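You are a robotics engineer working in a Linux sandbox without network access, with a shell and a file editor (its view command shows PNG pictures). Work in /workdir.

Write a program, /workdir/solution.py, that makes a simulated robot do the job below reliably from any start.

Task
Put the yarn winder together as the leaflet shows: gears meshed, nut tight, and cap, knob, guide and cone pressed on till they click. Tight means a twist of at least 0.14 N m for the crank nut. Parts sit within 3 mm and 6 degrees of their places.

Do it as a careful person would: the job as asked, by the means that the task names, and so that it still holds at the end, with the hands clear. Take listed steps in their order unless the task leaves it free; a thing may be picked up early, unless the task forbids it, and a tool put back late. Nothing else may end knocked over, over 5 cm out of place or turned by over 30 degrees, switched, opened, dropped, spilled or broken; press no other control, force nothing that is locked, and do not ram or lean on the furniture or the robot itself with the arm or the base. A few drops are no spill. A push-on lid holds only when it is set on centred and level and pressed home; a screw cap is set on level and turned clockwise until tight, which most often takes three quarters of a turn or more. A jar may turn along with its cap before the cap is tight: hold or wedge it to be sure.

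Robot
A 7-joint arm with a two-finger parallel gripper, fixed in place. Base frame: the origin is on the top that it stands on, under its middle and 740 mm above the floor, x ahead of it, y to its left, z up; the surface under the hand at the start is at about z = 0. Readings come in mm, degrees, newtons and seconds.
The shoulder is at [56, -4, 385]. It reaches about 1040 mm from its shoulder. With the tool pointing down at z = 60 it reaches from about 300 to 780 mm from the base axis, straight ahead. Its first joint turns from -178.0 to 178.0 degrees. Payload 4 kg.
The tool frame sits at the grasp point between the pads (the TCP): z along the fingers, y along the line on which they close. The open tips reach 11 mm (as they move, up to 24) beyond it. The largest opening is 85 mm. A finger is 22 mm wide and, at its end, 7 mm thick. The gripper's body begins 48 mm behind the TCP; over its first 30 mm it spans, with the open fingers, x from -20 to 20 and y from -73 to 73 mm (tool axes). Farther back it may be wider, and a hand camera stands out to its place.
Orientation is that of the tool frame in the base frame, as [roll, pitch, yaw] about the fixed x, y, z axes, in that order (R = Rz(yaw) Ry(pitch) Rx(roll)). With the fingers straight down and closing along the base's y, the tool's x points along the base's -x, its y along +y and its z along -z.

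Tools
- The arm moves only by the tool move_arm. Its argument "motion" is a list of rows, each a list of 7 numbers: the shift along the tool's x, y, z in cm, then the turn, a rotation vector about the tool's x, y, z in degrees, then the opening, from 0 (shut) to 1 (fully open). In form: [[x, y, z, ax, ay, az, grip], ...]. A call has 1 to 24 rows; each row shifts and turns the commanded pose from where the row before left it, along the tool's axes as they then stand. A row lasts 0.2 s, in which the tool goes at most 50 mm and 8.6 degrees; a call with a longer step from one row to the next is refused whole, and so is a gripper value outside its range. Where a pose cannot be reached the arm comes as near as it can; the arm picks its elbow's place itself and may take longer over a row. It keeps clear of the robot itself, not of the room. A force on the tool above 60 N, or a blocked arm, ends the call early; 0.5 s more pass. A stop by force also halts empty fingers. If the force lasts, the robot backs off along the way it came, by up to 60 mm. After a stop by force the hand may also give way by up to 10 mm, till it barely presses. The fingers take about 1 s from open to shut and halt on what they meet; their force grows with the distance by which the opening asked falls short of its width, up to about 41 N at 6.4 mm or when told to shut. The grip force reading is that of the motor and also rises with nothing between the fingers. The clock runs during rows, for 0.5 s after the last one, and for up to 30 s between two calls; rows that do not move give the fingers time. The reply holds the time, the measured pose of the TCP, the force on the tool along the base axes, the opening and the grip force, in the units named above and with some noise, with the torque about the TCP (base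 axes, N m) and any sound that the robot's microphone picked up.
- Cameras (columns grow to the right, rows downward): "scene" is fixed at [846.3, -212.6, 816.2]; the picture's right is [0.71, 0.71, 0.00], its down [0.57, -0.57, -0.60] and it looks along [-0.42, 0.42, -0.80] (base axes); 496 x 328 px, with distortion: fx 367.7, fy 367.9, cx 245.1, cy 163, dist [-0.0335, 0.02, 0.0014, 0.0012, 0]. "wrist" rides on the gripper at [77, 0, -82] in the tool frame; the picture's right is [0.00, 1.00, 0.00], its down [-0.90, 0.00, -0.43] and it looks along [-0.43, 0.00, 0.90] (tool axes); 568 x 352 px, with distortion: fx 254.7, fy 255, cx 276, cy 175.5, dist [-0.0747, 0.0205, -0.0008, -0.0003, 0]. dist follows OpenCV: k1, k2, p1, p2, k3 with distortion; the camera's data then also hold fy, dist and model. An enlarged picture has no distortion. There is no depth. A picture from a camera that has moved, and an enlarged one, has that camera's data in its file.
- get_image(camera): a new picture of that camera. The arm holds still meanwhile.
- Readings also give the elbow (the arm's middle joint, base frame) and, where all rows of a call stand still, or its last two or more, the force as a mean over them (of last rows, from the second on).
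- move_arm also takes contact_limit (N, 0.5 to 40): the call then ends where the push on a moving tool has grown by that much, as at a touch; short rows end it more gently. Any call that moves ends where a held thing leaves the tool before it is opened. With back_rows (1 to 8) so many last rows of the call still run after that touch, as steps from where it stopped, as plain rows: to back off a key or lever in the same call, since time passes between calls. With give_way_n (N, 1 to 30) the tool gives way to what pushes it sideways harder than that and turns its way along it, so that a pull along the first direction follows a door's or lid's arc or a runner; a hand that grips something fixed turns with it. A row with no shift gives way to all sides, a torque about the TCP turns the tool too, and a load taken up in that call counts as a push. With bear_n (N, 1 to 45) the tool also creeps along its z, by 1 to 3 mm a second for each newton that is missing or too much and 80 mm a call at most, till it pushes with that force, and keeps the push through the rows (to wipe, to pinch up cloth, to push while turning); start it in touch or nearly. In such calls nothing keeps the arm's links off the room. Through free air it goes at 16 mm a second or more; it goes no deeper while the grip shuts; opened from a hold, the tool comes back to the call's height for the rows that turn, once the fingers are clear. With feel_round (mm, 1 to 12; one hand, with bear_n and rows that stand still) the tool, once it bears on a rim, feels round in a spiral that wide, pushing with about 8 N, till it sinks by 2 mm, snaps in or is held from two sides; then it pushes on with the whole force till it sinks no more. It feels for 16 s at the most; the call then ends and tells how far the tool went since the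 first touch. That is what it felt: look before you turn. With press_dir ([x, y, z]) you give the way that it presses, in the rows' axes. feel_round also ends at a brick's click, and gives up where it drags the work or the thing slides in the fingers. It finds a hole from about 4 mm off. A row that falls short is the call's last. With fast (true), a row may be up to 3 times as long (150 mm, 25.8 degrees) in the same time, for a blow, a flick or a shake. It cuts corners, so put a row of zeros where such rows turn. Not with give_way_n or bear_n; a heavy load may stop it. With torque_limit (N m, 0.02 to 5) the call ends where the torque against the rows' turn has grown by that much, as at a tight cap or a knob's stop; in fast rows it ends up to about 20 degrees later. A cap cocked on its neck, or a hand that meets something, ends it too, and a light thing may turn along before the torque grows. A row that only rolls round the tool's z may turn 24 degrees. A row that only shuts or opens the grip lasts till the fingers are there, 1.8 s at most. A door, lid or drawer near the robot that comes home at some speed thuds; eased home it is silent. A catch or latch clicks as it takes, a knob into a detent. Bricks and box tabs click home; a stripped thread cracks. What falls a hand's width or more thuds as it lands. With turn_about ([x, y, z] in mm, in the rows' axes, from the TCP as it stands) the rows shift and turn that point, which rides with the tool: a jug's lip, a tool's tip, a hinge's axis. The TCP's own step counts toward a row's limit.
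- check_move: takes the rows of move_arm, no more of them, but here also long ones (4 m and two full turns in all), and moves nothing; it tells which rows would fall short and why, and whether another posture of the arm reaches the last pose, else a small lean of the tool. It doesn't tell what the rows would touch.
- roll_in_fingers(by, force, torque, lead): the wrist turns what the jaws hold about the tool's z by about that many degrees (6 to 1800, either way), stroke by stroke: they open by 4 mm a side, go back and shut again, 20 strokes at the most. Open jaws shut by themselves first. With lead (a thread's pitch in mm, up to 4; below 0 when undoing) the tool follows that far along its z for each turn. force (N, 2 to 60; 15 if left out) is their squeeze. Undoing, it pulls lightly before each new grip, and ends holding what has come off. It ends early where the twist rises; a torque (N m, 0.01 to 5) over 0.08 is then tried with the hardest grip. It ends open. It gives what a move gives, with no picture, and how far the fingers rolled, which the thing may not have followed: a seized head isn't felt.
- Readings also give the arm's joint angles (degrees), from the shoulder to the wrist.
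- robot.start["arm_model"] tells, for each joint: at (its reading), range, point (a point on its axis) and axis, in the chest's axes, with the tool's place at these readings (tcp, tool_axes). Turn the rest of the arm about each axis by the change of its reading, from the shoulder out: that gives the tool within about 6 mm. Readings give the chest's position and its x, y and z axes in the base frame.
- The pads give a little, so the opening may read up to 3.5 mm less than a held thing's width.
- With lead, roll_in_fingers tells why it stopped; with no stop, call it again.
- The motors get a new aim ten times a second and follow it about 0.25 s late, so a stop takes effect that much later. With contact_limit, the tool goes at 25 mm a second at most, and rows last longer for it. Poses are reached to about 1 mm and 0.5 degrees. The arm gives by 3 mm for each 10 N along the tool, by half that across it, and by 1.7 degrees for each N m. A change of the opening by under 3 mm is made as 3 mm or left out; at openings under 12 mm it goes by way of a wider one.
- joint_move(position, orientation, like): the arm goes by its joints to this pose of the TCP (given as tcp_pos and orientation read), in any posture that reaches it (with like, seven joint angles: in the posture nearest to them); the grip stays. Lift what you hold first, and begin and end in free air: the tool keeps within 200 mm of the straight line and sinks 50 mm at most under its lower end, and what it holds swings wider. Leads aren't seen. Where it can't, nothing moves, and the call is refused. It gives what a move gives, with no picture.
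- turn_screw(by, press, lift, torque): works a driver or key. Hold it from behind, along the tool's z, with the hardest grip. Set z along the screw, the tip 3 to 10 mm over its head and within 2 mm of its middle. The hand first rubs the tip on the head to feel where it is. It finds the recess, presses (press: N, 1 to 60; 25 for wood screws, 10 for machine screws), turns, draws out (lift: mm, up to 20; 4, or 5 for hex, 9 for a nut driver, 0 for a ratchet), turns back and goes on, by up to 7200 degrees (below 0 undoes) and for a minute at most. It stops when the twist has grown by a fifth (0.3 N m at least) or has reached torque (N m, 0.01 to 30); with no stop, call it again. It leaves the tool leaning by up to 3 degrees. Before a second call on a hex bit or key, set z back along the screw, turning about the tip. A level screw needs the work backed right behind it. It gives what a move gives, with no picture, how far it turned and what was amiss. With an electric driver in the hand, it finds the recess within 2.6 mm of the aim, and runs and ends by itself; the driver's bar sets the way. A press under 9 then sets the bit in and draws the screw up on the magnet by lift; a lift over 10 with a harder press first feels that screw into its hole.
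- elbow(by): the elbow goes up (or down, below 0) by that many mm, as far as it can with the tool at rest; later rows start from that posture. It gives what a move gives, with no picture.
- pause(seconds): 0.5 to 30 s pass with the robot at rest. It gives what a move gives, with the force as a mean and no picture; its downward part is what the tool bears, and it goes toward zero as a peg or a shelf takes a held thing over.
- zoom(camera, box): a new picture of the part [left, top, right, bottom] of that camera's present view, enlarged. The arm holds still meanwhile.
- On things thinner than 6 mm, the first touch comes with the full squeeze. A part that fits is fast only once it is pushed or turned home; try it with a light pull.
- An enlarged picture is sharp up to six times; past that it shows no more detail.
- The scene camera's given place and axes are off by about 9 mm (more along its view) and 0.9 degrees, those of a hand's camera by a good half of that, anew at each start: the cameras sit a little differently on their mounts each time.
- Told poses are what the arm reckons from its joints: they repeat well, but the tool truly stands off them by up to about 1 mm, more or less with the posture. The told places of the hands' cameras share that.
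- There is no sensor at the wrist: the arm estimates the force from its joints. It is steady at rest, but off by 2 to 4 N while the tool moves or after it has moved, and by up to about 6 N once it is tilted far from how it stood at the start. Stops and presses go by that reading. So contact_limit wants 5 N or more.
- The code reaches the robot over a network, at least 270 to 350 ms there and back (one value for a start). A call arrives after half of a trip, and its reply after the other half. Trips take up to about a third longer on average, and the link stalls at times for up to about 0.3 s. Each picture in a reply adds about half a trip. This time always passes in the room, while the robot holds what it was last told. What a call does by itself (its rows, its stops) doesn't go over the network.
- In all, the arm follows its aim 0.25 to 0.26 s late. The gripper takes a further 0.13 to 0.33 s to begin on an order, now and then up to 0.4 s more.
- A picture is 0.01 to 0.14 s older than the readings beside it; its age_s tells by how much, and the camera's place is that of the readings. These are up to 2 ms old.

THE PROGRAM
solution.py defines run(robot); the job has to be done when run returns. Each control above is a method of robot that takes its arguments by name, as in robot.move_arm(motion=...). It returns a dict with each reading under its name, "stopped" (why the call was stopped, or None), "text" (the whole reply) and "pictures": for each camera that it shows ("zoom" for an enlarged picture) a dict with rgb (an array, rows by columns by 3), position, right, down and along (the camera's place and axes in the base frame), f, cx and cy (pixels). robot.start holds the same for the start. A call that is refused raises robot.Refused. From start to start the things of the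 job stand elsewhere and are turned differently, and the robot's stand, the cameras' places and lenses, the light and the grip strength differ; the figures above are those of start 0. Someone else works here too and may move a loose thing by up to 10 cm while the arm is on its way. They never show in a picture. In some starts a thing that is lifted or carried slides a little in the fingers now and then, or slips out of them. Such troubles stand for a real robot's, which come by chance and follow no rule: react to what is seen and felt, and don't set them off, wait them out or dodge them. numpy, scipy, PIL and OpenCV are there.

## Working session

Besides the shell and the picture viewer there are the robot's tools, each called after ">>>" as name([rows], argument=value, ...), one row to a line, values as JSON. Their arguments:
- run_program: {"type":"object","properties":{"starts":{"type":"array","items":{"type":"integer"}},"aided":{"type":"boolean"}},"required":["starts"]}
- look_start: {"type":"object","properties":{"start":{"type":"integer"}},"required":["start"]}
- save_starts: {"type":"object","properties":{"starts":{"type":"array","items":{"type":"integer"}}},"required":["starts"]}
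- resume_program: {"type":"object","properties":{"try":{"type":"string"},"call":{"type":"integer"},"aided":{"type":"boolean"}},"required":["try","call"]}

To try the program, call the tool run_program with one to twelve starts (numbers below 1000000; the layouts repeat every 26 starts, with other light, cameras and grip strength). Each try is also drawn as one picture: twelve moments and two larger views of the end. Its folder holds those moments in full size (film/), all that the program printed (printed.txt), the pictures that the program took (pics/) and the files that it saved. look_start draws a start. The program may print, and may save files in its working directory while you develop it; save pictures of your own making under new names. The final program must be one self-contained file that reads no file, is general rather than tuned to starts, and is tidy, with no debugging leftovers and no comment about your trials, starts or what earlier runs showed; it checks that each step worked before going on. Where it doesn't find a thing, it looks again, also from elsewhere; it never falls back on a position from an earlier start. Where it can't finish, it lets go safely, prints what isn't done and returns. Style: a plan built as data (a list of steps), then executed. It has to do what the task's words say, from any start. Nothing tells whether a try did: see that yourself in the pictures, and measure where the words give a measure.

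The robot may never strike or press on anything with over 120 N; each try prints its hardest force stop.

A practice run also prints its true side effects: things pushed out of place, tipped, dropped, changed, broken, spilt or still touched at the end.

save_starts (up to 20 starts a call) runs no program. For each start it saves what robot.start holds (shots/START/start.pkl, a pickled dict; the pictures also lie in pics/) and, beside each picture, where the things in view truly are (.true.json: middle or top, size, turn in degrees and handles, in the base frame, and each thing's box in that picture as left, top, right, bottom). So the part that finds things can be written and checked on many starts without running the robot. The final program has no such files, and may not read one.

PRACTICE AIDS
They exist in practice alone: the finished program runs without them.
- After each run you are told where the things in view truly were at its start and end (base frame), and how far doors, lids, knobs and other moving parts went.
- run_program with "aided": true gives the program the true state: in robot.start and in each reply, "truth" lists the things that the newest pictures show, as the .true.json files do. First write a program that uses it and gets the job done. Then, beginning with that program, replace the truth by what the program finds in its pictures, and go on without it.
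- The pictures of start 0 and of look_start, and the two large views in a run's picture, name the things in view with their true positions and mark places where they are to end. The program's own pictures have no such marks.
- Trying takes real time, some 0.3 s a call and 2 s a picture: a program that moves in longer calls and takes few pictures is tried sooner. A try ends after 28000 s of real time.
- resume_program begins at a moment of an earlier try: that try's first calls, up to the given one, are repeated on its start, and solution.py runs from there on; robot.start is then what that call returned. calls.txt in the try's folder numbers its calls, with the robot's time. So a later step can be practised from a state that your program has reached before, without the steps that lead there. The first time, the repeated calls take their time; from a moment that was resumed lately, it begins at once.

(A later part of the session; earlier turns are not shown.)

```bash
cd /workdir && cat src/40_world.py
```

```text
# --------------------------------------------------------------------------------------- things

@dataclass(frozen=True, eq=False)
class Grip:
    """The round stretch of a part that the pads may close on, and its length if it can be held by its ends.

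    `tilts` are those of its axis at which the part may be let go; from some it tips into a rest by itself.
    """
    width: float
    low: float
    high: float
    tilts: tuple = (0,)
    ends: float = 0.0
    axis: np.ndarray = field(default_factory=frame)


@dataclass(frozen=True, eq=False)
class Rest:
    """A way to lie: the tilts of the thing's axis, its rolls about that, and how many headings tell it apart."""
    tilts: tuple = (0,)
    headings: int = 1
    rolls: tuple = (0,)
    floor: float = 0.0
    slack: tuple = (10, 10, 0.5, 0.3, 0.3, 10)


@dataclass(frozen=True, eq=False)
class Thing:
    """Its first rest is the one that it comes in. `settle` decides what its outline leaves open.

    `face` points to the side from which it is best seen; a fit has to score `sure` to count.
    """
    name: str
    shape: Shape
    colour: Colour
    rests: tuple = ()
    grip: Grip = None
    settle: callable = None
    face: tuple = (0, 0, 0)
    sure: float = 0.3

    def laid(self, axes, floor=0.0):
        """The pose with these axes that has its middle over the origin and its foot on `floor`."""
        middle = axes @ self.shape.middle
        return frame((-middle[0], -middle[1], floor - (self.shape.cloud @ axes[2]).min()), axes)

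    def end_for_end(self, pose):
        return pose @ frame(2 * self.shape.middle, turn(180, 0, 0))

    @functools.cache
    def resting(self, rest):
        axis = self.grip.axis[:3, :3] if self.grip else np.eye(3)
        return np.array([self.laid(pointing(yaw, tilt) @ turn(0, 0, roll) @ axis.T, rest.floor)
                         for tilt in rest.tilts for yaw in np.arange(0, 360, 360 / rest.headings)
                         for roll in rest.rolls])


def find_pin(view, pose, blockers):
    """The crank gear's pose, turned so that its pin is where the view shows bare metal of its shape."""
    poses = np.array([spun(pose, angle) for angle in range(0, 360, 2)])
    points = carry_each(poses @ CRANK_PIN, np.outer((4, 8, 12, 16), UP))
    metal = sample(cv2.GaussianBlur(view.likeness(GREY), (0, 0), 1.5 / view.grain(pose[:3, 3])), view.project(points))
    pose = poses[(metal * view.shows(points.reshape(-1, 3), blockers).reshape(metal.shape)).sum(1).argmax()]
    slack = (2, 2, 0.5, 0.2, 0.2, 1)
    found = max((fit(PIN, spun(pose, angle) @ CRANK_PIN, [view], slack, blockers, reaches=(2, 1, 0.6))
                 for angle in range(-12, 13, 4)), key=lambda find: find.support)
    return spun(pose, heading(carry(inverse(pose), found.pose[:3, 3])))


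def find_eye(view, pose, blockers):
    """The guide's pose, turned so that its eye is as a closer picture from the same place shows it."""
    view, slack = view.camera.close(carry(pose, EYE_SHAPE.middle), 30), (1.5, 1.5, 1, 0.3, 0.3, 8)
    found = max((fit(EYE, spun(pose, angle), [view], slack, blockers, pose[:3, :3], reaches=(2, 1, 0.6, 0.6))
                 for angle in range(0, 360, 12)), key=lambda find: find.support)
    return spun(pose, heading(pose[:3, :3].T @ found.pose[:3, 0]))


def find_bore(view, pose, blockers):
    """The knob's pose, end for end if need be: its groove is nearer to the end with the bore."""
    rim = circle(48)
    rim = rim[rim @ unit(carry(inverse(pose), view.eye[:3, 3]) * (1, 1, 0)) > 0.7] * 8.45
    heights = np.arange(10, 30.1, 0.2)
    light = sample(view.logs.mean(2), view.project(carry(pose, rim + UP * heights[:, None, None]))).mean(1)
    groove = heights[(ndimage.median_filter(light, 21) - light).argmax()]
    return pose if groove < 20 else KNOB.end_for_end(pose)


def find_hub(view, pose, blockers):
    """The cone's pose, rolled about its barrel so that its slanting hub is where the view shows it."""
    poses = [spun(pose @ BARREL, angle) @ inverse(BARREL) for angle in range(0, 360, 12)]
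    flange = [CONE_SHAPE.solids[0].moved(pose), *blockers]
    return max(poses, key=lambda rolled: fit(HUB, rolled, [view], (1,) * 6, flange, reaches=(1.2,)).support)


def lying(tilt, roll=0):
    return Rest((tilt,), 36, (roll,), slack=(10, 10, 0.5, 1, 1, 10))


ANY_WAY = (10, 10, 6, 10, 10, 10)
UPRIGHT, UPSIDE_DOWN, PROPPED = Rest(), Rest((180,)), Rest((15,), 8, floor=2, slack=ANY_WAY)

BASE = Thing('base', BASE_SHAPE, CREAM, (Rest(headings=72, slack=(10, 10, 8, 0.5, 0.5, 10)),))
LEAFLET = Thing('leaflet', LEAFLET_SHAPE, WHITE)
BLOCK = Thing('peg block', BLOCK_SHAPE, WOOD, (Rest(headings=48),), sure=0.6)
PIN = Thing('crank pin', PIN_SHAPE, GREY)
EYE = Thing('eye of the guide', EYE_SHAPE, GREY)
HUB = Thing('hub of the cone', Shape(CONE_SHAPE.forms[1:], CONE_SHAPE.solids[3:]), WHITE)
SMALL_GEAR = Thing('small gear', SMALL_GEAR_SHAPE, WHITE, (UPRIGHT, lying(108)), Grip(19, 18, 40, (0, 108)))
IDLER = Thing('idler gear', IDLER_SHAPE, YELLOW, (UPRIGHT, PROPPED), Grip(19, 12.5, 24))
CRANK_GEAR = Thing('crank gear', CRANK_GEAR_SHAPE, RED, (UPRIGHT, PROPPED), Grip(21.6, 12.5, 24), find_pin)
NUT = Thing('crank nut', NUT_SHAPE, BLACK, (UPRIGHT, lying(90), UPSIDE_DOWN),
            Grip(26, 2.5, 15, (0, 20, 90, 106), 15), sure=0.4)
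CAP = Thing('axle cap', CAP_SHAPE, BLUE, (UPRIGHT, lying(90), UPSIDE_DOWN),
            Grip(18, 2.2, 13, (0, 20, 90, 110), 15), sure=0.4)
KNOB = Thing('crank knob', KNOB_SHAPE, WOOD, (lying(90), UPRIGHT), Grip(17, 10, 37, (0, 90), 40), find_bore, sure=0.45)
GUIDE = Thing('yarn guide', GUIDE_SHAPE, BLACK, (Rest(floor=4, slack=(10, 10, 0.5, 1, 1, 10)), lying(90, 90)),
              Grip(16, 23, 49, (90,)), find_eye)
CONE = Thing('winding cone', CONE_SHAPE, WHITE, (Rest((107, 92, 77), 24, (0, 90, 180, 270), slack=ANY_WAY),),
             Grip(35, 8, 80, (107,), axis=BARREL), find_hub, face=(0, 0, -1), sure=0.38)
LOOSE = (BLOCK, CONE, CRANK_GEAR, IDLER, SMALL_GEAR, GUIDE, NUT, KNOB, CAP)


# ---------------------------------------------------------------------------------------- world

CORNER, EXTENT = np.array([-400.0, -1120.0]), np.array([1680, 2240])
COARSE, FINE = 8, 2
BARE, TALL = -99.0, 900.0
WALL_DEPTH, ELBOW_BERTH = 110, 100


def grid(cell, corner=CORNER, extent=EXTENT):
    """The middles of the cells of a grid on the table, as an array of points by x and y."""
    xs, ys = (start + np.arange(cell / 2, size, cell) for start, size in zip(corner, extent))
    return np.stack(np.broadcast_arrays(xs[:, None], ys, 0.0), -1)


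class Room:
    """The height of all that is in the hand's way over each spot of the table, and poses that led to setbacks.

    What may be tall over a wide area counts as a wall, which the elbow has to keep off as well.
    """

    def __init__(self, unknown, clouds, snags):
        self.snags = snags
        split = np.ones((COARSE // FINE,) * 2, np.float32)
        walls = ndimage.distance_transform_edt(unknown == TALL, COARSE) > WALL_DEPTH
        self.wall_distance = np.kron(ndimage.distance_transform_edt(~walls, COARSE) - WALL_DEPTH, split)
        self.heights = np.kron(unknown, split)
        for cloud in clouds:
            np.maximum.at(self.heights, self.cells(cloud), cloud[:, 2])
        self.grown = {}

    def cells(self, points):
        return tuple(np.clip(((points[..., i] - CORNER[i]) / FINE).astype(int), 0, self.heights.shape[i] - 1)
                     for i in (0, 1))

    def clears(self, poses, cloud, aside, above):
        """For each pose of the tool, whether its cloud keeps these distances beside and above everything."""
        if aside not in self.grown:
            cells = round(aside / FINE)
            square = cv2.dilate(self.heights, np.ones((2 * (cells // 2) + 1,) * 2, np.uint8))
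            cross = cv2.getStructuringElement(cv2.MORPH_CROSS, (3, 3))
            self.grown[aside] = np.maximum(cv2.dilate(square, cross, iterations=cells - cells // 2), 0)
        points = carry_each(np.float32(poses), np.float32(cloud))
        return (points[..., 2] > self.grown[aside][self.cells(points)] + above).all(1)

    def cramp(self, poses):
        """For each pose of the tool, the cost of the elbow coming close to a wall."""
        return 5 * np.maximum(ELBOW_BERTH - self.wall_distance[self.cells(elbows_for(poses))], 0)

    def space(self, points, height=0):
        """How far each point on the table is from the nearest thing over this height."""
        taken = cv2.dilate(self.heights, np.ones((3, 3), np.uint8)) > height
        return cv2.distanceTransform(np.uint8(~taken), cv2.DIST_L2, 5)[self.cells(points)] * FINE


class World:
    """What the pictures have shown: where the known things are, and how tall the rest may be."""

    def __init__(self, camera):
        self.camera = camera
        self.poses = {}
        self.doubted = set(LOOSE)
        self.fallen = set()
        self.decoys = []
        self.snags = []
        self.views = []
        self.last_known = {}
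        self.fixed = {BASE, LEAFLET}
        self.ground = grid(COARSE)
        self.unknown = np.full(self.ground.shape[:2], TALL, np.float32)

    def solids(self, *without):
        return [solid.moved(pose) for thing, pose in self.poses.items() if thing not in without
                for solid in thing.shape.solids]

    def middle(self, thing):
        return carry(self.poses[thing], thing.shape.middle)

    def room(self, *without):
        out = self.ground - SHOULDER
        radius, ahead = np.hypot(out[..., 0], out[..., 1]), out[..., 0] > 0.25 * np.abs(out[..., 1])
        unknown = np.where(radius < np.where(ahead, 490, 230), np.minimum(self.unknown, 300), self.unknown)
        unknown[STAND.solids[0].distance(self.ground) < 12] = BARE
        if LEAFLET in self.poses:
            unknown[LEAFLET_SHAPE.solids[1].moved(self.poses[LEAFLET]).distance(self.ground) < 14] = BARE
        clouds = [carry(pose, thing.shape.cloud) for thing, pose in self.poses.items() if thing not in without]
        return Room(unknown, [STAND.cloud, *clouds], self.snags)

    def carve(self, view):
        """Lowers the unknown to the steep lines of sight that end on the table or on a known thing."""
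        free = cv2.morphologyEx(np.uint8(view.likeness(TABLE) > 0.5), cv2.MORPH_CLOSE, np.ones((3, 3), np.uint8))
        _, labels, stats, _ = cv2.connectedComponentsWithStats(free)
        free = (labels > 0) & (stats[labels, cv2.CC_STAT_AREA] > 1500)
        free = (free | view.cover(self.solids(LEAFLET, *self.doubted), 4)) & ~view.cover(view.hand, 3)
        steep = np.linalg.norm(self.ground - view.eye[:3, 3], axis=-1) < 2 * view.eye[2, 3]
        for level in range(0, 450, 15):
            higher = steep & (self.unknown > level)
            columns, rows = np.round(np.clip(view.project(self.ground[higher] + UP * level), -1, 9999)).astype(int).T
            seen = (columns >= 0) & (rows >= 0) & (columns < view.size[1]) & (rows < view.size[0])
            seen[seen] = free[rows[seen], columns[seen]]
            self.unknown[higher] = np.where(seen, level or BARE, self.unknown[higher])

    def map_out(self, base):
        """Starts afresh from this pose of the base and the views taken so far."""
        self.poses = {BASE: frame(base[:3, 3] * (1, 1, 0), turn(0, 0, heading(base[:3, 0])))}
        self.unknown[:] = TALL
        for view in self.views:
            self.carve(view)
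        self.place_leaflet()

    def place_leaflet(self):
        """Finds the leaflet by its lower edge: a line of its length that faces the base, with table in front."""
        along = np.arange(-200, 201, 10)
        marks = [(x, y, -1) for x in along for y in (10, 26)] + [(x, y, 1) for x in along for y in (-10, -22)]
        marks = np.array(marks + [(x, y, 3) for x in (-238, -224, 224, 238) for y in (-10, 0, 10)], float)
        bare = np.float32(self.unknown < 0) * 2 - 1
        best = 0.45
        for yaw in range(-24, 25, 2):
            axes = spun(self.poses[BASE], yaw)[:3, :3]
            feet = carry(self.poses[BASE], grid(6, (-150, 50), (300, 300)).reshape(-1, 3))
            cells = (feet[:, None, :2] + marks[:, :2] @ axes[:2, :2].T - CORNER) / COARSE - 0.5
            scores = sample(bare, cells[..., ::-1]) @ marks[:, 2] / np.abs(marks[:, 2]).sum()
            if scores.max() > best:
                best, self.poses[LEAFLET] = scores.max(), frame(feet[scores.argmax()] * (1, 1, 0), axes)

    def evidence(self, view, thing):
        """For each pixel: 1 where it may show the thing, below 0 where it shows something else."""
        like = view.likeness(thing.colour)
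        evidence = like - (1 - like) * (0.3 + 0.7 * view.likeness(TABLE))
        shades = (CREAM, WHITE) if thing.colour in (CREAM, WHITE) else (thing.colour,)
        unlike = [other for other in self.poses if other is not LEAFLET and other.colour not in shades]
        evidence[view.cover(view.hand + self.solids(thing, *unlike, *self.doubted), 2)] = -0.1
        return evidence

    def sightings(self, view, thing):
        """Places where the view shows a patch of the thing's colour and size on the table."""
        bulk = thing.shape.bulk[0].moved(thing.resting(thing.rests[0])[0])
        size = np.sqrt(np.sort(bulk.half)[1:].prod())
        centre = self.poses.get(BASE, frame(view.eye[:3, 3]))[:2, 3]
        points = grid(max(2.5, size / 4), centre - 620, (1240, 1240)) + UP * bulk.pose[2, 3]
        pixels, spread = view.project(points), size / max(2.5, size / 4)
        like = sample(np.maximum(self.evidence(view, thing), 0), pixels)
        table = cv2.GaussianBlur(sample(view.likeness(TABLE), pixels), (0, 0), 1.6 * spread)
        near, round_about = (cv2.GaussianBlur(like, (0, 0), k * spread) for k in (0.55, 1.6))
        promise = (near - round_about) * np.minimum(table * 4, 1) * (STAND.solids[0].distance(points) > 20)
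        peaks = (promise > 0.15) & (promise == ndimage.maximum_filter(promise, int(3 * spread)))
        peaks[peaks] = ~STAND.solids[0].hides(points[peaks], view.eye[:3, 3])
        far = np.linalg.norm(points[peaks][:, :2] - centre, axis=1) / 480
        return list(points[peaks][np.argsort(-promise[peaks] / (1 + far ** 6))])

    def floor_under(self, view, thing, point):
        """The height of the surface that a fallen thing lies on, if the view shows it at the point."""
        tops = [0.0]
        for other in (self.fixed | {BLOCK}) & set(self.poses) - {LEAFLET}:
            bulk = other.shape.bulk[0].moved(self.poses[other])
            top = bulk.corners[:, 2].max()
            if bulk.distance(view.at_height(view.project(point), top + 10) - UP * 11) < 0:
                tops.append(top)
        return max(tops) if thing in self.fallen else 0.0

    def holders(self, thing):
        """The poses in which the thing may stand in a holder."""
        return [self.poses[BLOCK] @ hole for hole in BLOCK_HOLES] if thing is GUIDE and BLOCK in self.poses else []

    def guesses(self, view, thing, point):
        """Poses, each with its slack, that may explain the thing's colour near the point."""
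        if thing in self.poses and length(self.middle(thing) - point) < 25:
            yield self.poses[thing], (3, 3, 0.5, 1, 1, 3)
            if thing in self.fallen and UPSIDE_DOWN in thing.rests:
                yield thing.end_for_end(self.poses[thing]), (3, 3, 0.5, 1, 1, 3)
        if self.holders(thing):
            yield from ((pose, (2, 2, 0.5, 1, 1, 3)) for pose in self.holders(thing)
                        if length(pose[:2, 3] - point[:2]) < 40)
            if thing not in self.fallen:
                return
        evidence = self.evidence(view, thing)
        for rest in thing.rests if thing in self.fallen else thing.rests[:1]:
            poses = thing.resting(rest).copy()
            poses[:, 2, 3] += self.floor_under(view, thing, point)
            poses[:, :2, 3] += view.at_height(view.project(point), carry(poses[0], thing.shape.middle)[2])[:2]
            tried, matches = [], match_silhouettes(view, evidence, thing.shape, poses)
            for pose, fill in matches:
                axis = (pose @ thing.grip.axis)[:3, 2] if thing.grip else pose[:3, 0]
                is_new = all(angle_between(axis, other) > 12 for other in tried)
                if is_new and len(tried) < 6 and fill > max(0.1, 0.7 * matches[0][1]):
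                    tried.append(axis)
                    yield pose, rest.slack

    def recognise(self, view, thing, point):
        """The find that best explains what the view shows near the point."""
        blockers = self.solids(thing, *self.doubted)

        def best_fit(guesses):
            reaches = np.geomspace(max(2.0, thing.shape.radius / 10), 0.6, 5)
            return max(((fit(thing, pose, [view], slack, blockers, reaches=reaches), slack) for pose, slack in guesses),
                       key=lambda pair: pair[0].support, default=(Find(), None))

        best, slack = best_fit(self.guesses(view, thing, point))
        if 0 < best.score < thing.sure + 0.15 and (thing.shape.radius < 45 or thing is BASE):
            steps = [0 * UP, *circle(6) * 3.5, *circle(9) * 7.5]
            spins = (-5, 0, 5) if thing is BASE else (0,)
            best, _ = best_fit((shifted(spun(best.pose, spin), step), slack) for step in steps for spin in spins)
        if thing in self.fallen and best.score > 0:
            leaning = fit(thing, best.pose, [view], ANY_WAY, blockers)
            best, slack = (leaning, ANY_WAY) if leaning.beats(best) else (best, slack)
        if thing.settle and best.score > thing.sure / 2:
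            best = fit(thing, thing.settle(view, best.pose, blockers), [view], slack, blockers, reaches=(2, 1, 0.6))
        return best

    def portrait(self, thing, point):
        return self.camera.close(point, 1.25 * thing.shape.radius + 12)

    def examine(self, thing, point):
        """Takes a close picture at the point and tells whether the thing is there; notes its pose."""
        find = self.recognise(self.portrait(thing, point), thing, point)
        if find.score > thing.sure:
            self.poses[thing], self.last_known[thing] = find.pose, carry(find.pose, thing.shape.middle)
            self.doubted.discard(thing)
        else:
            self.decoys.append((thing, point))
        return find.score > thing.sure

    def measure(self, thing, pose, slack):
        """Takes a close picture of the thing and fits it."""
        view = self.portrait(thing, carry(pose, thing.shape.middle))
        return fit(thing, pose, [view], slack, self.solids(thing, *self.doubted))

    def resettle(self, thing):
        """Sees how a thing that sits on its post is turned by now."""
        view = self.portrait(thing, self.middle(thing))
        self.poses[thing] = thing.settle(view, self.poses[thing], self.solids(thing))

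    def lose(self, thing, pose):
        """Notes that the thing has fallen somewhere near the pose."""
        self.doubted.add(thing)
        self.fallen.add(thing)
        self.last_known[thing] = pose[:3, 3] * (1, 1, 0)

    def promising(self, thing, points):
        """The points, with those last at which the thing was sought in vain."""
        return sorted(points, key=lambda point: sum(sought is thing and length(point - decoy) < 25
                                                    for sought, decoy in self.decoys))

    def leads(self, thing):
        """Places about which to look for the thing, the likeliest first."""
        if thing in self.last_known:
            yield from [self.last_known[thing]] * 2
        elif self.holders(thing):
            yield from [self.middle(BLOCK)] * 2
        else:
            seen = [self.sightings(view, thing)[:2] for view in self.views]
            yield from self.promising(thing, [point for points in itertools.zip_longest(*seen)
                                              for point in points if point is not None])[:3]
        yield from self.middle(BASE) + np.vstack([np.zeros(3), circle(8) * 300])

    def nearest_part(self, part, reach):
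        """The loose part that lies closest to this one, if any is within the reach."""
        cloud = carry(self.poses[part], part.shape.cloud)
        gaps = {other: min(solid.moved(self.poses[other]).distance(cloud).min() for solid in other.shape.solids)
                for other in self.poses if other.grip and other not in (part, *self.fixed)}
        return min((other for other in gaps if gaps[other] < reach), key=gaps.get, default=None)

    def has_left(self, view, thing):
        """Whether the view shows bare table where the thing was."""
        bulk = thing.shape.bulk[0]
        points = carry(self.poses[thing] @ bulk.pose, circle(8) * bulk.half * 0.5)
        points = points[view.shows(points, self.solids(thing), 8)]
        bare = view.likeness(TABLE) - view.likeness(thing.colour)
        return len(points) > 4 and np.median(sample(bare, view.project(points)[None])) > 0.5

    def glance(self):
        """Takes a wide picture, notices what has moved, and seeks all that is in doubt."""
        view = self.camera.wide()
        self.doubted |= {thing for thing in self.poses if thing not in self.fixed and self.has_left(view, thing)}
        if GUIDE in self.doubted - self.fallen:
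            self.doubted.add(BLOCK)
        for thing in LOOSE:
            if thing in self.doubted:
                points = [carry(pose, thing.shape.middle) for pose in self.holders(thing)]
                if thing in self.fallen or not points:
                    points += self.sightings(view, thing)
                points = [point for point in points if view.shows(point[None], border=12)[0]
                          and angle_between(view.eye[:3, 3] - point, UP) < 55]
                any(self.examine(thing, point) for point in self.promising(thing, points)[:2])
        self.carve(view)
```

```bash
cd /workdir && cat src/50_plan.py
```

```text
# ------------------------------------------------------------------------------------- planning

STANDOFF = 55.0
PLAY = 9.0
SLANTS = (0, 18, 36, 45, 54, 63, 72, 90, 108, 126, 144, 162)
BERTHS = ((16, 14), (8, 6), (2, 1))
SIGHT = turn(0, -15, 0) @ UP
LOOK_AXES = np.array([pointing(yaw, tilt) @ turn(0, 0, roll) @ DOWN for tilt in (0, 15, 30, 45, 60)
                      for yaw in range(0, 360, 30 if tilt else 360) for roll in range(0, 360, 20)])


@functools.cache
def hand_clouds(gap):
    """Points on the fingertips, and points on the rest of the hand, in the tool's frame."""
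    solids = fingers(gap) + WRIST
    clouds = [np.vstack([solid.surface(step) for solid in some]) for some, step in ((solids[:4], 4), (solids[4:], 10))]
    return [cloud[np.min([solid.distance(cloud) for solid in solids], 0) > -1] for cloud in clouds]


@dataclass
class Holds:
    """Ways to hold a part at one width: the tool's poses in the part's frame, and their costs."""
    width: float
    poses: np.ndarray
    costs: np.ndarray


@functools.cache
def side_holds(part, slants):
    """The holds across the part's round stretch, with the hand slanting from its axis within these bounds."""
    grip, found = part.grip, []
    tip = fingertip(grip.width)
    axis = np.outer(np.arange(grip.low, grip.high, 0.5), UP)
    for slant, depth, rise in itertools.product(SLANTS, (-3, 0, 2, 4, 8, 13), (0, 4, 10, 26, 46)):
        axes = turn(0, slant, 0) @ DOWN
        height = grip.low + rise - depth * axes[2, 2] + 11 * abs(axes[2, 0])
        pose = frame(UP * height, axes) @ frame(UP * (depth - tip))
        across, _, along = carry(inverse(pose), axis).T
        held = (np.abs(across) < 10) & (along < tip - 1) & (along > tip - 36)
        if held.sum() >= 12 and slants[0] <= slant <= slants[1] and (slant or not depth):
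            cost = 0.3 * rise + max(0, 20 - held.sum() / 2) + 3 * max(0, 0.25 * grip.width - (tip - along[held]).mean())
            for flip, price in ((180, 0), (0, 25)) if slant else ((0, 0),):
                found += [(spun(grip.axis, angle) @ spun(pose, flip), cost + price) for angle in range(0, 360, 15)]
    return Holds(grip.width, np.reshape([pose for pose, _ in found], (-1, 4, 4)), np.array([cost for _, cost in found]))


@functools.cache
def end_holds(part):
    """The holds with a pad on each end of the part."""
    span = part.grip.ends
    depth = 5 - fingertip(span)
    found = [(frame(UP * span / 2, turn(0, 0, angle) @ turn(side, 0, 0)) @ frame((aside, 0, depth)), abs(aside))
             for angle in range(0, 360, 10) for side in (-90, 90) for aside in (-7, -4, 0, 4, 7)]
    return Holds(span, *map(np.array, zip(*found)))


EYE_HOLDS = Holds(21, np.array([frame((0, 4, 113 + fingertip(21)), turn(0, 0, angle) @ DOWN) for angle in (-90, 90)]),
                  np.zeros(2))


def strain(poses):
    """How awkward it is for the arm to work at each pose; infinite where it cannot."""
    tilts = np.degrees(np.arccos(np.clip(-poses[:, 2, 2], -1, 1)))
    costs = np.where(tilts < 80, (tilts / 16) ** 2 + 30 * np.abs(poses[:, 2, 1]), np.inf)
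    if (tilts < 80).any():
        poses = poses[tilts < 80]
        stages = poses, poses @ frame(-UP * STANDOFF), frame(UP * 60) @ poses
        spare = np.min([leeway(joints_for(stage)) for stage in stages], 0)
        costs[tilts < 80] += np.where(spare < 0, np.inf, np.maximum(15 - spare, 0))
    return costs


def effort(poses, joints):
    """The cost of the time that the arm takes from these joint angles to each pose."""
    return 0.05 * np.abs(joints_for(poses) - joints).max(1)


def crowding(poses, opening, room):
    """How close the open hand comes to other things at each pose; infinite where it may touch."""
    tips, body = hand_clouds(opening)
    costs = np.maximum(room.cramp(poses), room.cramp(poses @ frame(-UP * STANDOFF)), dtype=float)
    for snag in room.snags:
        is_near = np.linalg.norm((poses - snag)[:, :3, 3], axis=1) < 80
        costs += 20 * is_near * (np.linalg.norm((poses - snag)[:, :3, :3], axis=(1, 2)) < 0.6)
    for cloud, back, aside, above, price in ((tips, 0, 2, 1.3, np.inf), (body, 0, 8, 5, np.inf),
                                             (body, STANDOFF, 8, 5, np.inf), (tips, 0, 4, 1.3, 25),
                                             (tips, 0, 8, 1.3, 8), (body, 0, 16, 12, 10)):
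        left = np.isfinite(costs)
        costs[left] += np.where(room.clears(poses[left] @ frame(-UP * back), cloud, aside, above), 0, price)
    return costs


def fouling(part, holds, opening):
    """Infinite for each hold in which the open hand would meet the part itself."""
    costs = np.zeros(len(holds))
    for cloud, margin in zip(hand_clouds(opening), (1.2, 6)):
        points = carry_each(holds, cloud[cloud[:, 2] > -170])
        for solid in part.shape.solids:
            costs[solid.distance(points).min(1) < margin] = np.inf
    return costs


def cheapest(costs, further, count=1):
    """The `count` least of the finite sums of `costs` and `further(indices)`, as indices and sums.

    `further` is slow and never below zero, so it is reckoned only as far as it can matter.
    """
    order = np.argsort(costs)[:np.isfinite(costs).sum()]
    sums = np.full(len(costs), np.inf)
    for start in range(0, len(order), 100):
        batch = order[start:start + 100]
        if (sums <= costs[batch[0]]).sum() >= count:
            break
        sums[batch] = costs[batch] + further(batch)
    best = np.argsort(sums)[:min(count, np.isfinite(sums).sum())]
    return best, sums[best]


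@dataclass
class Transfer:
    """A hold on a part, at some width, and the poses to take the part from and to."""
    part: Thing
    width: float
    hold: np.ndarray
    source: np.ndarray
    target: np.ndarray
    cost: float


def picks(part, pose, holds, room, joints, count):
    """The best of the holds for taking the part where it is."""
    poses, opening = pose @ holds.poses, holds.width + PLAY

    def further(some):
        costs = crowding(poses[some], opening, room)
        costs[np.isfinite(costs)] += fouling(part, holds.poses[some[np.isfinite(costs)]], opening)
        return costs

    best, costs = cheapest(holds.costs + strain(poses) + effort(poses, joints), further, count)
    return Holds(holds.width, holds.poses[best], costs)


def transfer(part, pose, holds, targets, wishes, room):
    """The best pair of a hold and a target for the part at `pose`, or None."""
    if not len(holds.poses):
        return None
    poses = (targets @ holds.poses[:, None]).reshape(-1, 4, 4)
    starts = np.repeat(joints_for(pose @ holds.poses), len(targets), 0)

    def further(some):
        return effort(poses[some], starts[some]) + crowding(poses[some], holds.width + PLAY, room)

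    best, costs = cheapest((holds.costs[:, None] + wishes).ravel() + strain(poses), further)
    if not len(best):
        return None
    hold, target = divmod(best[0], len(targets))
    return Transfer(part, holds.width, holds.poses[hold], pose, targets[target], costs[0])


def swivel(part, pose, angle, holds, room):
    """The transfer that turns the part where it stands by as much of the angle as the hand can sweep."""
    if not len(holds.poses):
        raise Setback(f'there is no way to turn the {part.name}')
    shares = np.linspace(0, 1, 11)
    targets = np.array([spun(pose, np.clip(angle, -175, 175) * share) for share in shares])
    poses = (targets @ holds.poses[:, None]).reshape(-1, 4, 4)
    costs = strain(poses)
    costs[np.isfinite(costs)] += crowding(poses[np.isfinite(costs)], holds.width + PLAY, room)
    costs, joints = costs.reshape(-1, len(shares)), joints_for(poses).reshape(-1, len(shares), 7)
    costs[:, 1:][np.abs(np.diff(joints, axis=1)).max(2) > 45] = np.inf
    costs = holds.costs[:, None] + np.maximum.accumulate(costs, 1) + 200 * (1 - shares)
    hold, target = divmod(costs.argmin(), len(shares))
    return Transfer(part, holds.width, holds.poses[hold], pose, targets[target], costs.min())


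def parking(part, near, room):
    """Poses in which the part can be left on free table and taken up again easily, and their costs."""
    spots = grid(16, SHOULDER[:2] - (300, 700), (1000, 1400)).reshape(-1, 3)
    spare, headroom = room.space(spots) - part.shape.radius, room.space(spots, 200)
    reach = np.linalg.norm(spots - SHOULDER * (1, 1, 0), axis=1)
    costs = (0.03 * np.linalg.norm(spots - near, axis=1) + 0.4 * np.maximum(80 - spare, 0)
             + 0.12 * np.maximum(290 - headroom, 0) + 0.3 * np.maximum(np.abs(reach - 490) - 80, 0))
    costs[spare < 25] = np.inf
    targets, wishes = [], []
    for _ in range(4):
        spot, cost = spots[costs.argmin()], costs.min()
        costs[np.linalg.norm(spots - spot, axis=1) < 150] = np.inf
        for tilt in part.grip.tilts:
            for away, roll in itertools.product(range(-150, 181, 30) if tilt else (0,), range(0, 360, 15)):
                axes = pointing(heading(SHOULDER - spot) + away, tilt) @ turn(0, 0, roll) @ part.grip.axis[:3, :3].T
                targets.append(shifted(part.laid(axes), spot))
                wishes.append(cost + 0.8 * angle_between(axes[:, 2], UP) + (0.3 * abs(abs(away) - 75) if tilt else 0))
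    return np.array(targets), np.array(wishes)


def layings(part, pose, room, joints):
    """Transfers that lay the part elsewhere on the table: the best first, and each unlike those before."""
    targets, wishes = parking(part, carry(pose, part.shape.middle), room)
    kinds = [side_holds(part, (0, 72)), side_holds(part, (73, 180))] + ([end_holds(part)] if part.grip.ends else [])
    choices = [picks(part, pose, holds, room, joints, 60) for holds in kinds]
    last = pose
    while True:
        is_near = np.linalg.norm((targets - last)[:, :3, 3], axis=1) < 50
        wishes[is_near & (targets[:, :3, 2] @ last[:3, 2] > 0.8)] = np.inf
        plans = [plan for holds in choices if (plan := transfer(part, pose, holds, targets, wishes, room))]
        if not plans:
            return
        plan = min(plans, key=lambda plan: plan.cost)
        last = plan.target
        yield plan


def viewpoint(point, distance, wish, camera, joints, room, blockers):
    """The best pose from which to look at the point; `wish` prices the ways back to the camera and the joints."""
    axes = np.tile(LOOK_AXES, (3, 1, 1))
    stretch = np.repeat([1.0, 1.25, 1.6], len(LOOK_AXES))
    eyes = point - axes @ SIGHT * distance * stretch[:, None]
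    poses = np.tile(frame(), (len(axes), 1, 1))
    poses[:, :3, :3], poses[:, :3, 3] = axes, eyes - axes @ camera.place[:3, 3]
    costs = strain(poses) + effort(poses, joints) + 40 * (stretch - 1) + wish(-axes @ SIGHT, joints_for(poses))
    cloud = np.vstack(hand_clouds(45))

    def further(some):
        hidden = np.any([solid.hides(eyes[some], point + UP * 4) for solid in blockers], 0)
        return 60 * hidden + room.cramp(poses[some]) + np.where(room.clears(poses[some], cloud, 24, 24), 0, np.inf)

    best, _ = cheapest(costs, further)
    if not len(best):
        raise Setback('there is no place to look from')
    return poses[best[0]]


def sweep(start, end, step=1.5):
    """Joint angles from `start` to `end`, at most `step` apart."""
    return np.linspace(start, end, 2 + int(np.abs(end - start).max() / step))


def way_out(pose, cloud, room):
    """The lowest pose straight above this one at which the hand is clear, and the berth that it has there."""
    poses = np.array([shifted(pose, UP * rise) for rise in range(0, 105, 5)])
    poses = poses[leeway(joints_for(poses)) > -3]
    for aside, above in BERTHS:
        clear = room.clears(poses, cloud, aside + 6, above + 3)
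        if clear.any():
            return poses[clear.argmax()], (aside, above)
    return [pose, *poses][-1], (0, -TALL)


def stepping_stones(joints, cloud, room):
    """Clear postures about this one: higher up, farther in or out, and more upright."""
    pose = poses_at(joints)[0]
    out = unit((pose[:3, 3] - SHOULDER) * (1, 1, 0))
    righting = unit(np.cross(pose[:3, 2], -UP)) * angle_between(pose[:3, 2], -UP)
    poses = np.array([frame(pose[:3, 3] + UP * rise + out * reach, turn(*righting * share) @ pose[:3, :3])
                      for rise in (20, 45, 80, 130, 200, 280) for reach in (-300, -150, -60, 0, 60, 150)
                      for share in ((0, 0.5, 1) if length(righting) > 8 else (1,))])
    stones = joints_for(poses[(poses[:, :3, 3] - SHOULDER) @ out > 200])
    stones[:, 6] = np.clip(joints[6] + wrapped(stones[:, 6] - joints[6]), *JOINT_RANGES[6] * 0.98)
    return stones[(leeway(stones) > 0) & room.clears(poses_at(stones), cloud, *BERTHS[0])]


def route(ends, berths, trail, cloud, room):
    """The postures to pass on a low, quick and clear way between two; near each end its own berth will do.

    The way may also lead back through the postures of the `trail`.
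    """
    nodes = np.vstack([ends, *trail, *(stepping_stones(end, cloud, room) for end in ends)])
    places = poses_at(nodes)[:, :3, 3]
    costs = 25 + np.abs(nodes[:, None] - nodes).max(-1) + 0.25 * np.abs(places[:, None, 2] - places[:, 2])
    costs += room.cramp(poses_at(nodes))

    def are_clear(poses):
        clear = room.clears(poses, cloud, *BERTHS[0])
        for place, berth in zip(places, berths):
            near = ~clear & (np.linalg.norm(poses[:, :3, 3] - place, axis=1) < 70)
            clear[near] = room.clears(poses[near], cloud, *berth)
        return clear.all() and poses[:, 2, 2].max() < -0.1

    @functools.cache
    def is_clear(a, b):
        poses = poses_at(sweep(nodes[a], nodes[b]))
        return are_clear(poses[::8]) and are_clear(poses)

    for _ in range(1500):
        onward = csgraph.dijkstra(costs, indices=1, return_predecessors=True)[1]
        if onward[0] < 0:
            break
        path = [0]
        while path[-1] != 1:
            path.append(onward[path[-1]])
        blocked = [leg for leg in zip(path, path[1:]) if not is_clear(*leg)]
        if not blocked:
            return nodes[path[1:]]
        for a, b in blocked:
            costs[[a, b]] += 2
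            costs[a, b] = costs[b, a] = np.inf
    raise Setback('there is no clear way for the hand')
```

```bash
cd /workdir && cat src/60_hand.py
```

```text
# ----------------------------------------------------------------------------------------- hand

HOVER = 16.0
NEAR = 230.0


class Hand:
    """Moves about the room, looks at things, and takes and leaves parts."""

    def __init__(self, robot):
        self.arm = Arm(robot)
        self.camera = Camera(self.arm)
        self.world = World(self.camera)
        self.load = None
        self.goal = self.arm.pose
        self.trail = []
        self.rays = {}

    @property
    def load_pose(self):
        return self.arm.pose @ inverse(self.load.hold)

    def swing(self, joints, piece=50):
        """Goes by the joints, in pieces that keep the tool near a straight line."""
        start = self.arm.joints
        count = math.ceil(np.abs((joints - start) * (1, 1, 1, 1, 1, 1, 0.35)).max() / piece)
        for between in np.linspace(start, joints, count + 1)[1:]:
            try:
                stopped = self.arm.swing(poses_at(between)[0], between)
            except Setback:
                stopped = self.swing(between, piece / 3) if piece > 10 else self.arm.go(poses_at(between)[0])
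            self.check_way(stopped)

    def check_way(self, stopped):
        if self.load and (self.arm.gap < self.load.width / 2 or 'left the tool' in self.arm.text):
            part, self.load = self.load.part, None
            self.world.lose(part, self.arm.pose)
            raise Setback(f'the {part.name} slipped out of the fingers')
        if stopped:
            raise Setback('the hand met something on its way')

    def travel(self, goal, opening=0.0):
        """Goes to the pose by a way that is clear for the hand and its load."""
        arm, room, cloud = self.arm, self.world.room(), np.vstack(hand_clouds(45))
        if self.load:
            cloud = np.vstack([cloud, carry(inverse(self.load.hold), self.load.part.shape.cloud)])
        self.goal = goal
        (first, last), berths = zip(*(way_out(pose, cloud, room) for pose in (arm.pose, goal)))
        if first[2, 3] > arm.pose[2, 3]:
            self.check_way(arm.go(first))
        for joints in route(np.array([arm.joints, joints_for(last)[0]]), berths, self.trail[-12:], cloud, room):
            self.trail.append(arm.joints)
            self.swing(joints)
        arm.opening = opening
        self.check_way(arm.go(goal))

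    def look_at(self, point, distance, wish, *subjects):
        self.travel(viewpoint(point, distance, wish, self.camera, self.arm.joints, self.world.room(),
                              self.world.solids(*subjects, *self.world.doubted)))

    def look_anew(self, thing, point, distance):
        """Looks at the point from a slant and a side that suit the thing and have not just been used for it."""
        used = self.rays.setdefault(thing, [])
        face = self.world.poses[thing][:3, :3] @ thing.face if thing in self.world.poses else np.zeros(3)

        def wish(backs, joints):
            slant = np.degrees(np.arccos(np.clip(backs[:, 2], -1, 1)))
            return 0.6 * np.abs(slant - 30) - 40 * backs @ face + sum(35 * (backs @ ray > 0.85) for ray in used[-3:])

        self.look_at(point, distance, wish, thing)
        used.append(unit((self.arm.pose @ self.camera.place)[:3, 3] - point))

    def seek(self, thing):
        """Looks from one place after another until the thing is found."""
        for looks, point in enumerate(self.world.leads(thing)):
            if thing not in self.world.doubted:
                break
            if looks == 3 and thing.grip:
                self.world.fallen.add(thing)
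            with contextlib.suppress(Setback):
                self.look_anew(thing, point, 340)
                self.world.glance()
        if thing in self.world.doubted:
            raise Setback(f'the {thing.name} is nowhere to be seen')

    def inspect(self, thing):
        """Measures where the thing lies, from close by."""
        for _ in range(3):
            self.seek(thing)
            middle = self.world.middle(thing)
            self.look_anew(thing, middle, NEAR)
            self.world.doubted.add(thing)
            self.world.examine(thing, middle)
            self.world.glance()
            if thing not in self.world.doubted and length(self.world.middle(thing) - middle) < 40:
                return
        raise Setback(f'the {thing.name} cannot be made out')

    def approach(self, part, width, hold):
        """Brings the open fingers about the part, following it if it lies a little otherwise."""
        arm, world = self.arm, self.world
        self.travel(world.poses[part] @ hold @ frame(-UP * STANDOFF), width + PLAY)
        find = world.measure(part, world.poses[part], (2, 2, 0.5, 1.5, 1.5, 3))
        if find.score < part.sure / 2 or length(carry(find.pose, part.shape.middle) - world.middle(part)) > 3.5:
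            raise Setback(f'the {part.name} is not where it was seen')
        world.poses[part] = find.pose
        grasp = find.pose @ hold
        if arm.go(grasp @ frame(-UP * 40)) or arm.feel(grasp, 9, 5):
            self.withdraw()
            raise Setback(f'the fingers met something beside the {part.name}')

    def grasp(self, plan):
        arm, part = self.arm, plan.part
        self.approach(part, plan.width, plan.hold)
        arm.jaws(0)
        if not 0.8 * plan.width - 1 < arm.gap < 1.1 * plan.width + 2:
            arm.jaws(plan.width + PLAY)
            self.withdraw()
            raise Setback(f'the fingers did not close on the {part.name}')
        pose = self.world.poses.pop(part)
        self.load = replace(plan, hold=inverse(pose) @ arm.pose, source=pose)

    def take(self, plan):
        self.grasp(plan)
        self.lift(24)

    def lift(self, height):
        self.check_way(self.arm.slide(UP * height, 8, rest=0))

    def hover(self, target, height):
        """Brings the load to this height over the target."""
        self.travel(shifted(target, UP * (height + 8)) @ self.load.hold)
        self.check_way(self.arm.go(shifted(target, UP * height) @ self.load.hold))

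    def let_go(self, idle):
        """Eases off, opens the fingers and draws them back."""
        self.arm.bear(1, idle)
        load, self.world.poses[self.load.part], self.load = self.load, self.load_pose, None
        self.arm.jaws(load.width + PLAY)
        self.withdraw()

    def withdraw(self):
        self.arm.slide(-self.arm.aim[:3, 2] * STANDOFF, 11)

    def lower_load(self):
        """Lowers the load until it touches, and leaves it there."""
        part, idle = self.load.part, self.arm.force
        drop = carry(self.load_pose, part.shape.cloud)[:, 2].min() + 8
        self.arm.feel(shifted(self.arm.aim, -UP * drop), 6)
        self.check_way(False)
        self.let_go(idle)
        self.world.fallen.add(part)

    def put_down(self, target):
        self.hover(target, HOVER)
        self.lower_load()

    def park_load(self):
        """Leaves the load on free table, or else where it came from."""
        load, room = self.load, self.world.room()
        plan = transfer(load.part, self.load_pose, Holds(load.width, load.hold[None], np.zeros(1)),
                        *parking(load.part, self.arm.pose[:3, 3], room), room)
        self.put_down(plan.target if plan else load.source)

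    def lay(self, plan):
        self.take(plan)
        self.put_down(plan.target)

    def set_aside(self, part):
        """Moves the part to where it is out of the way. Tells whether that can be done."""
        self.inspect(part)
        plan = next(layings(part, self.world.poses[part], self.world.room(part), self.arm.joints), None)
        if plan:
            self.lay(plan)
        return plan is not None
```

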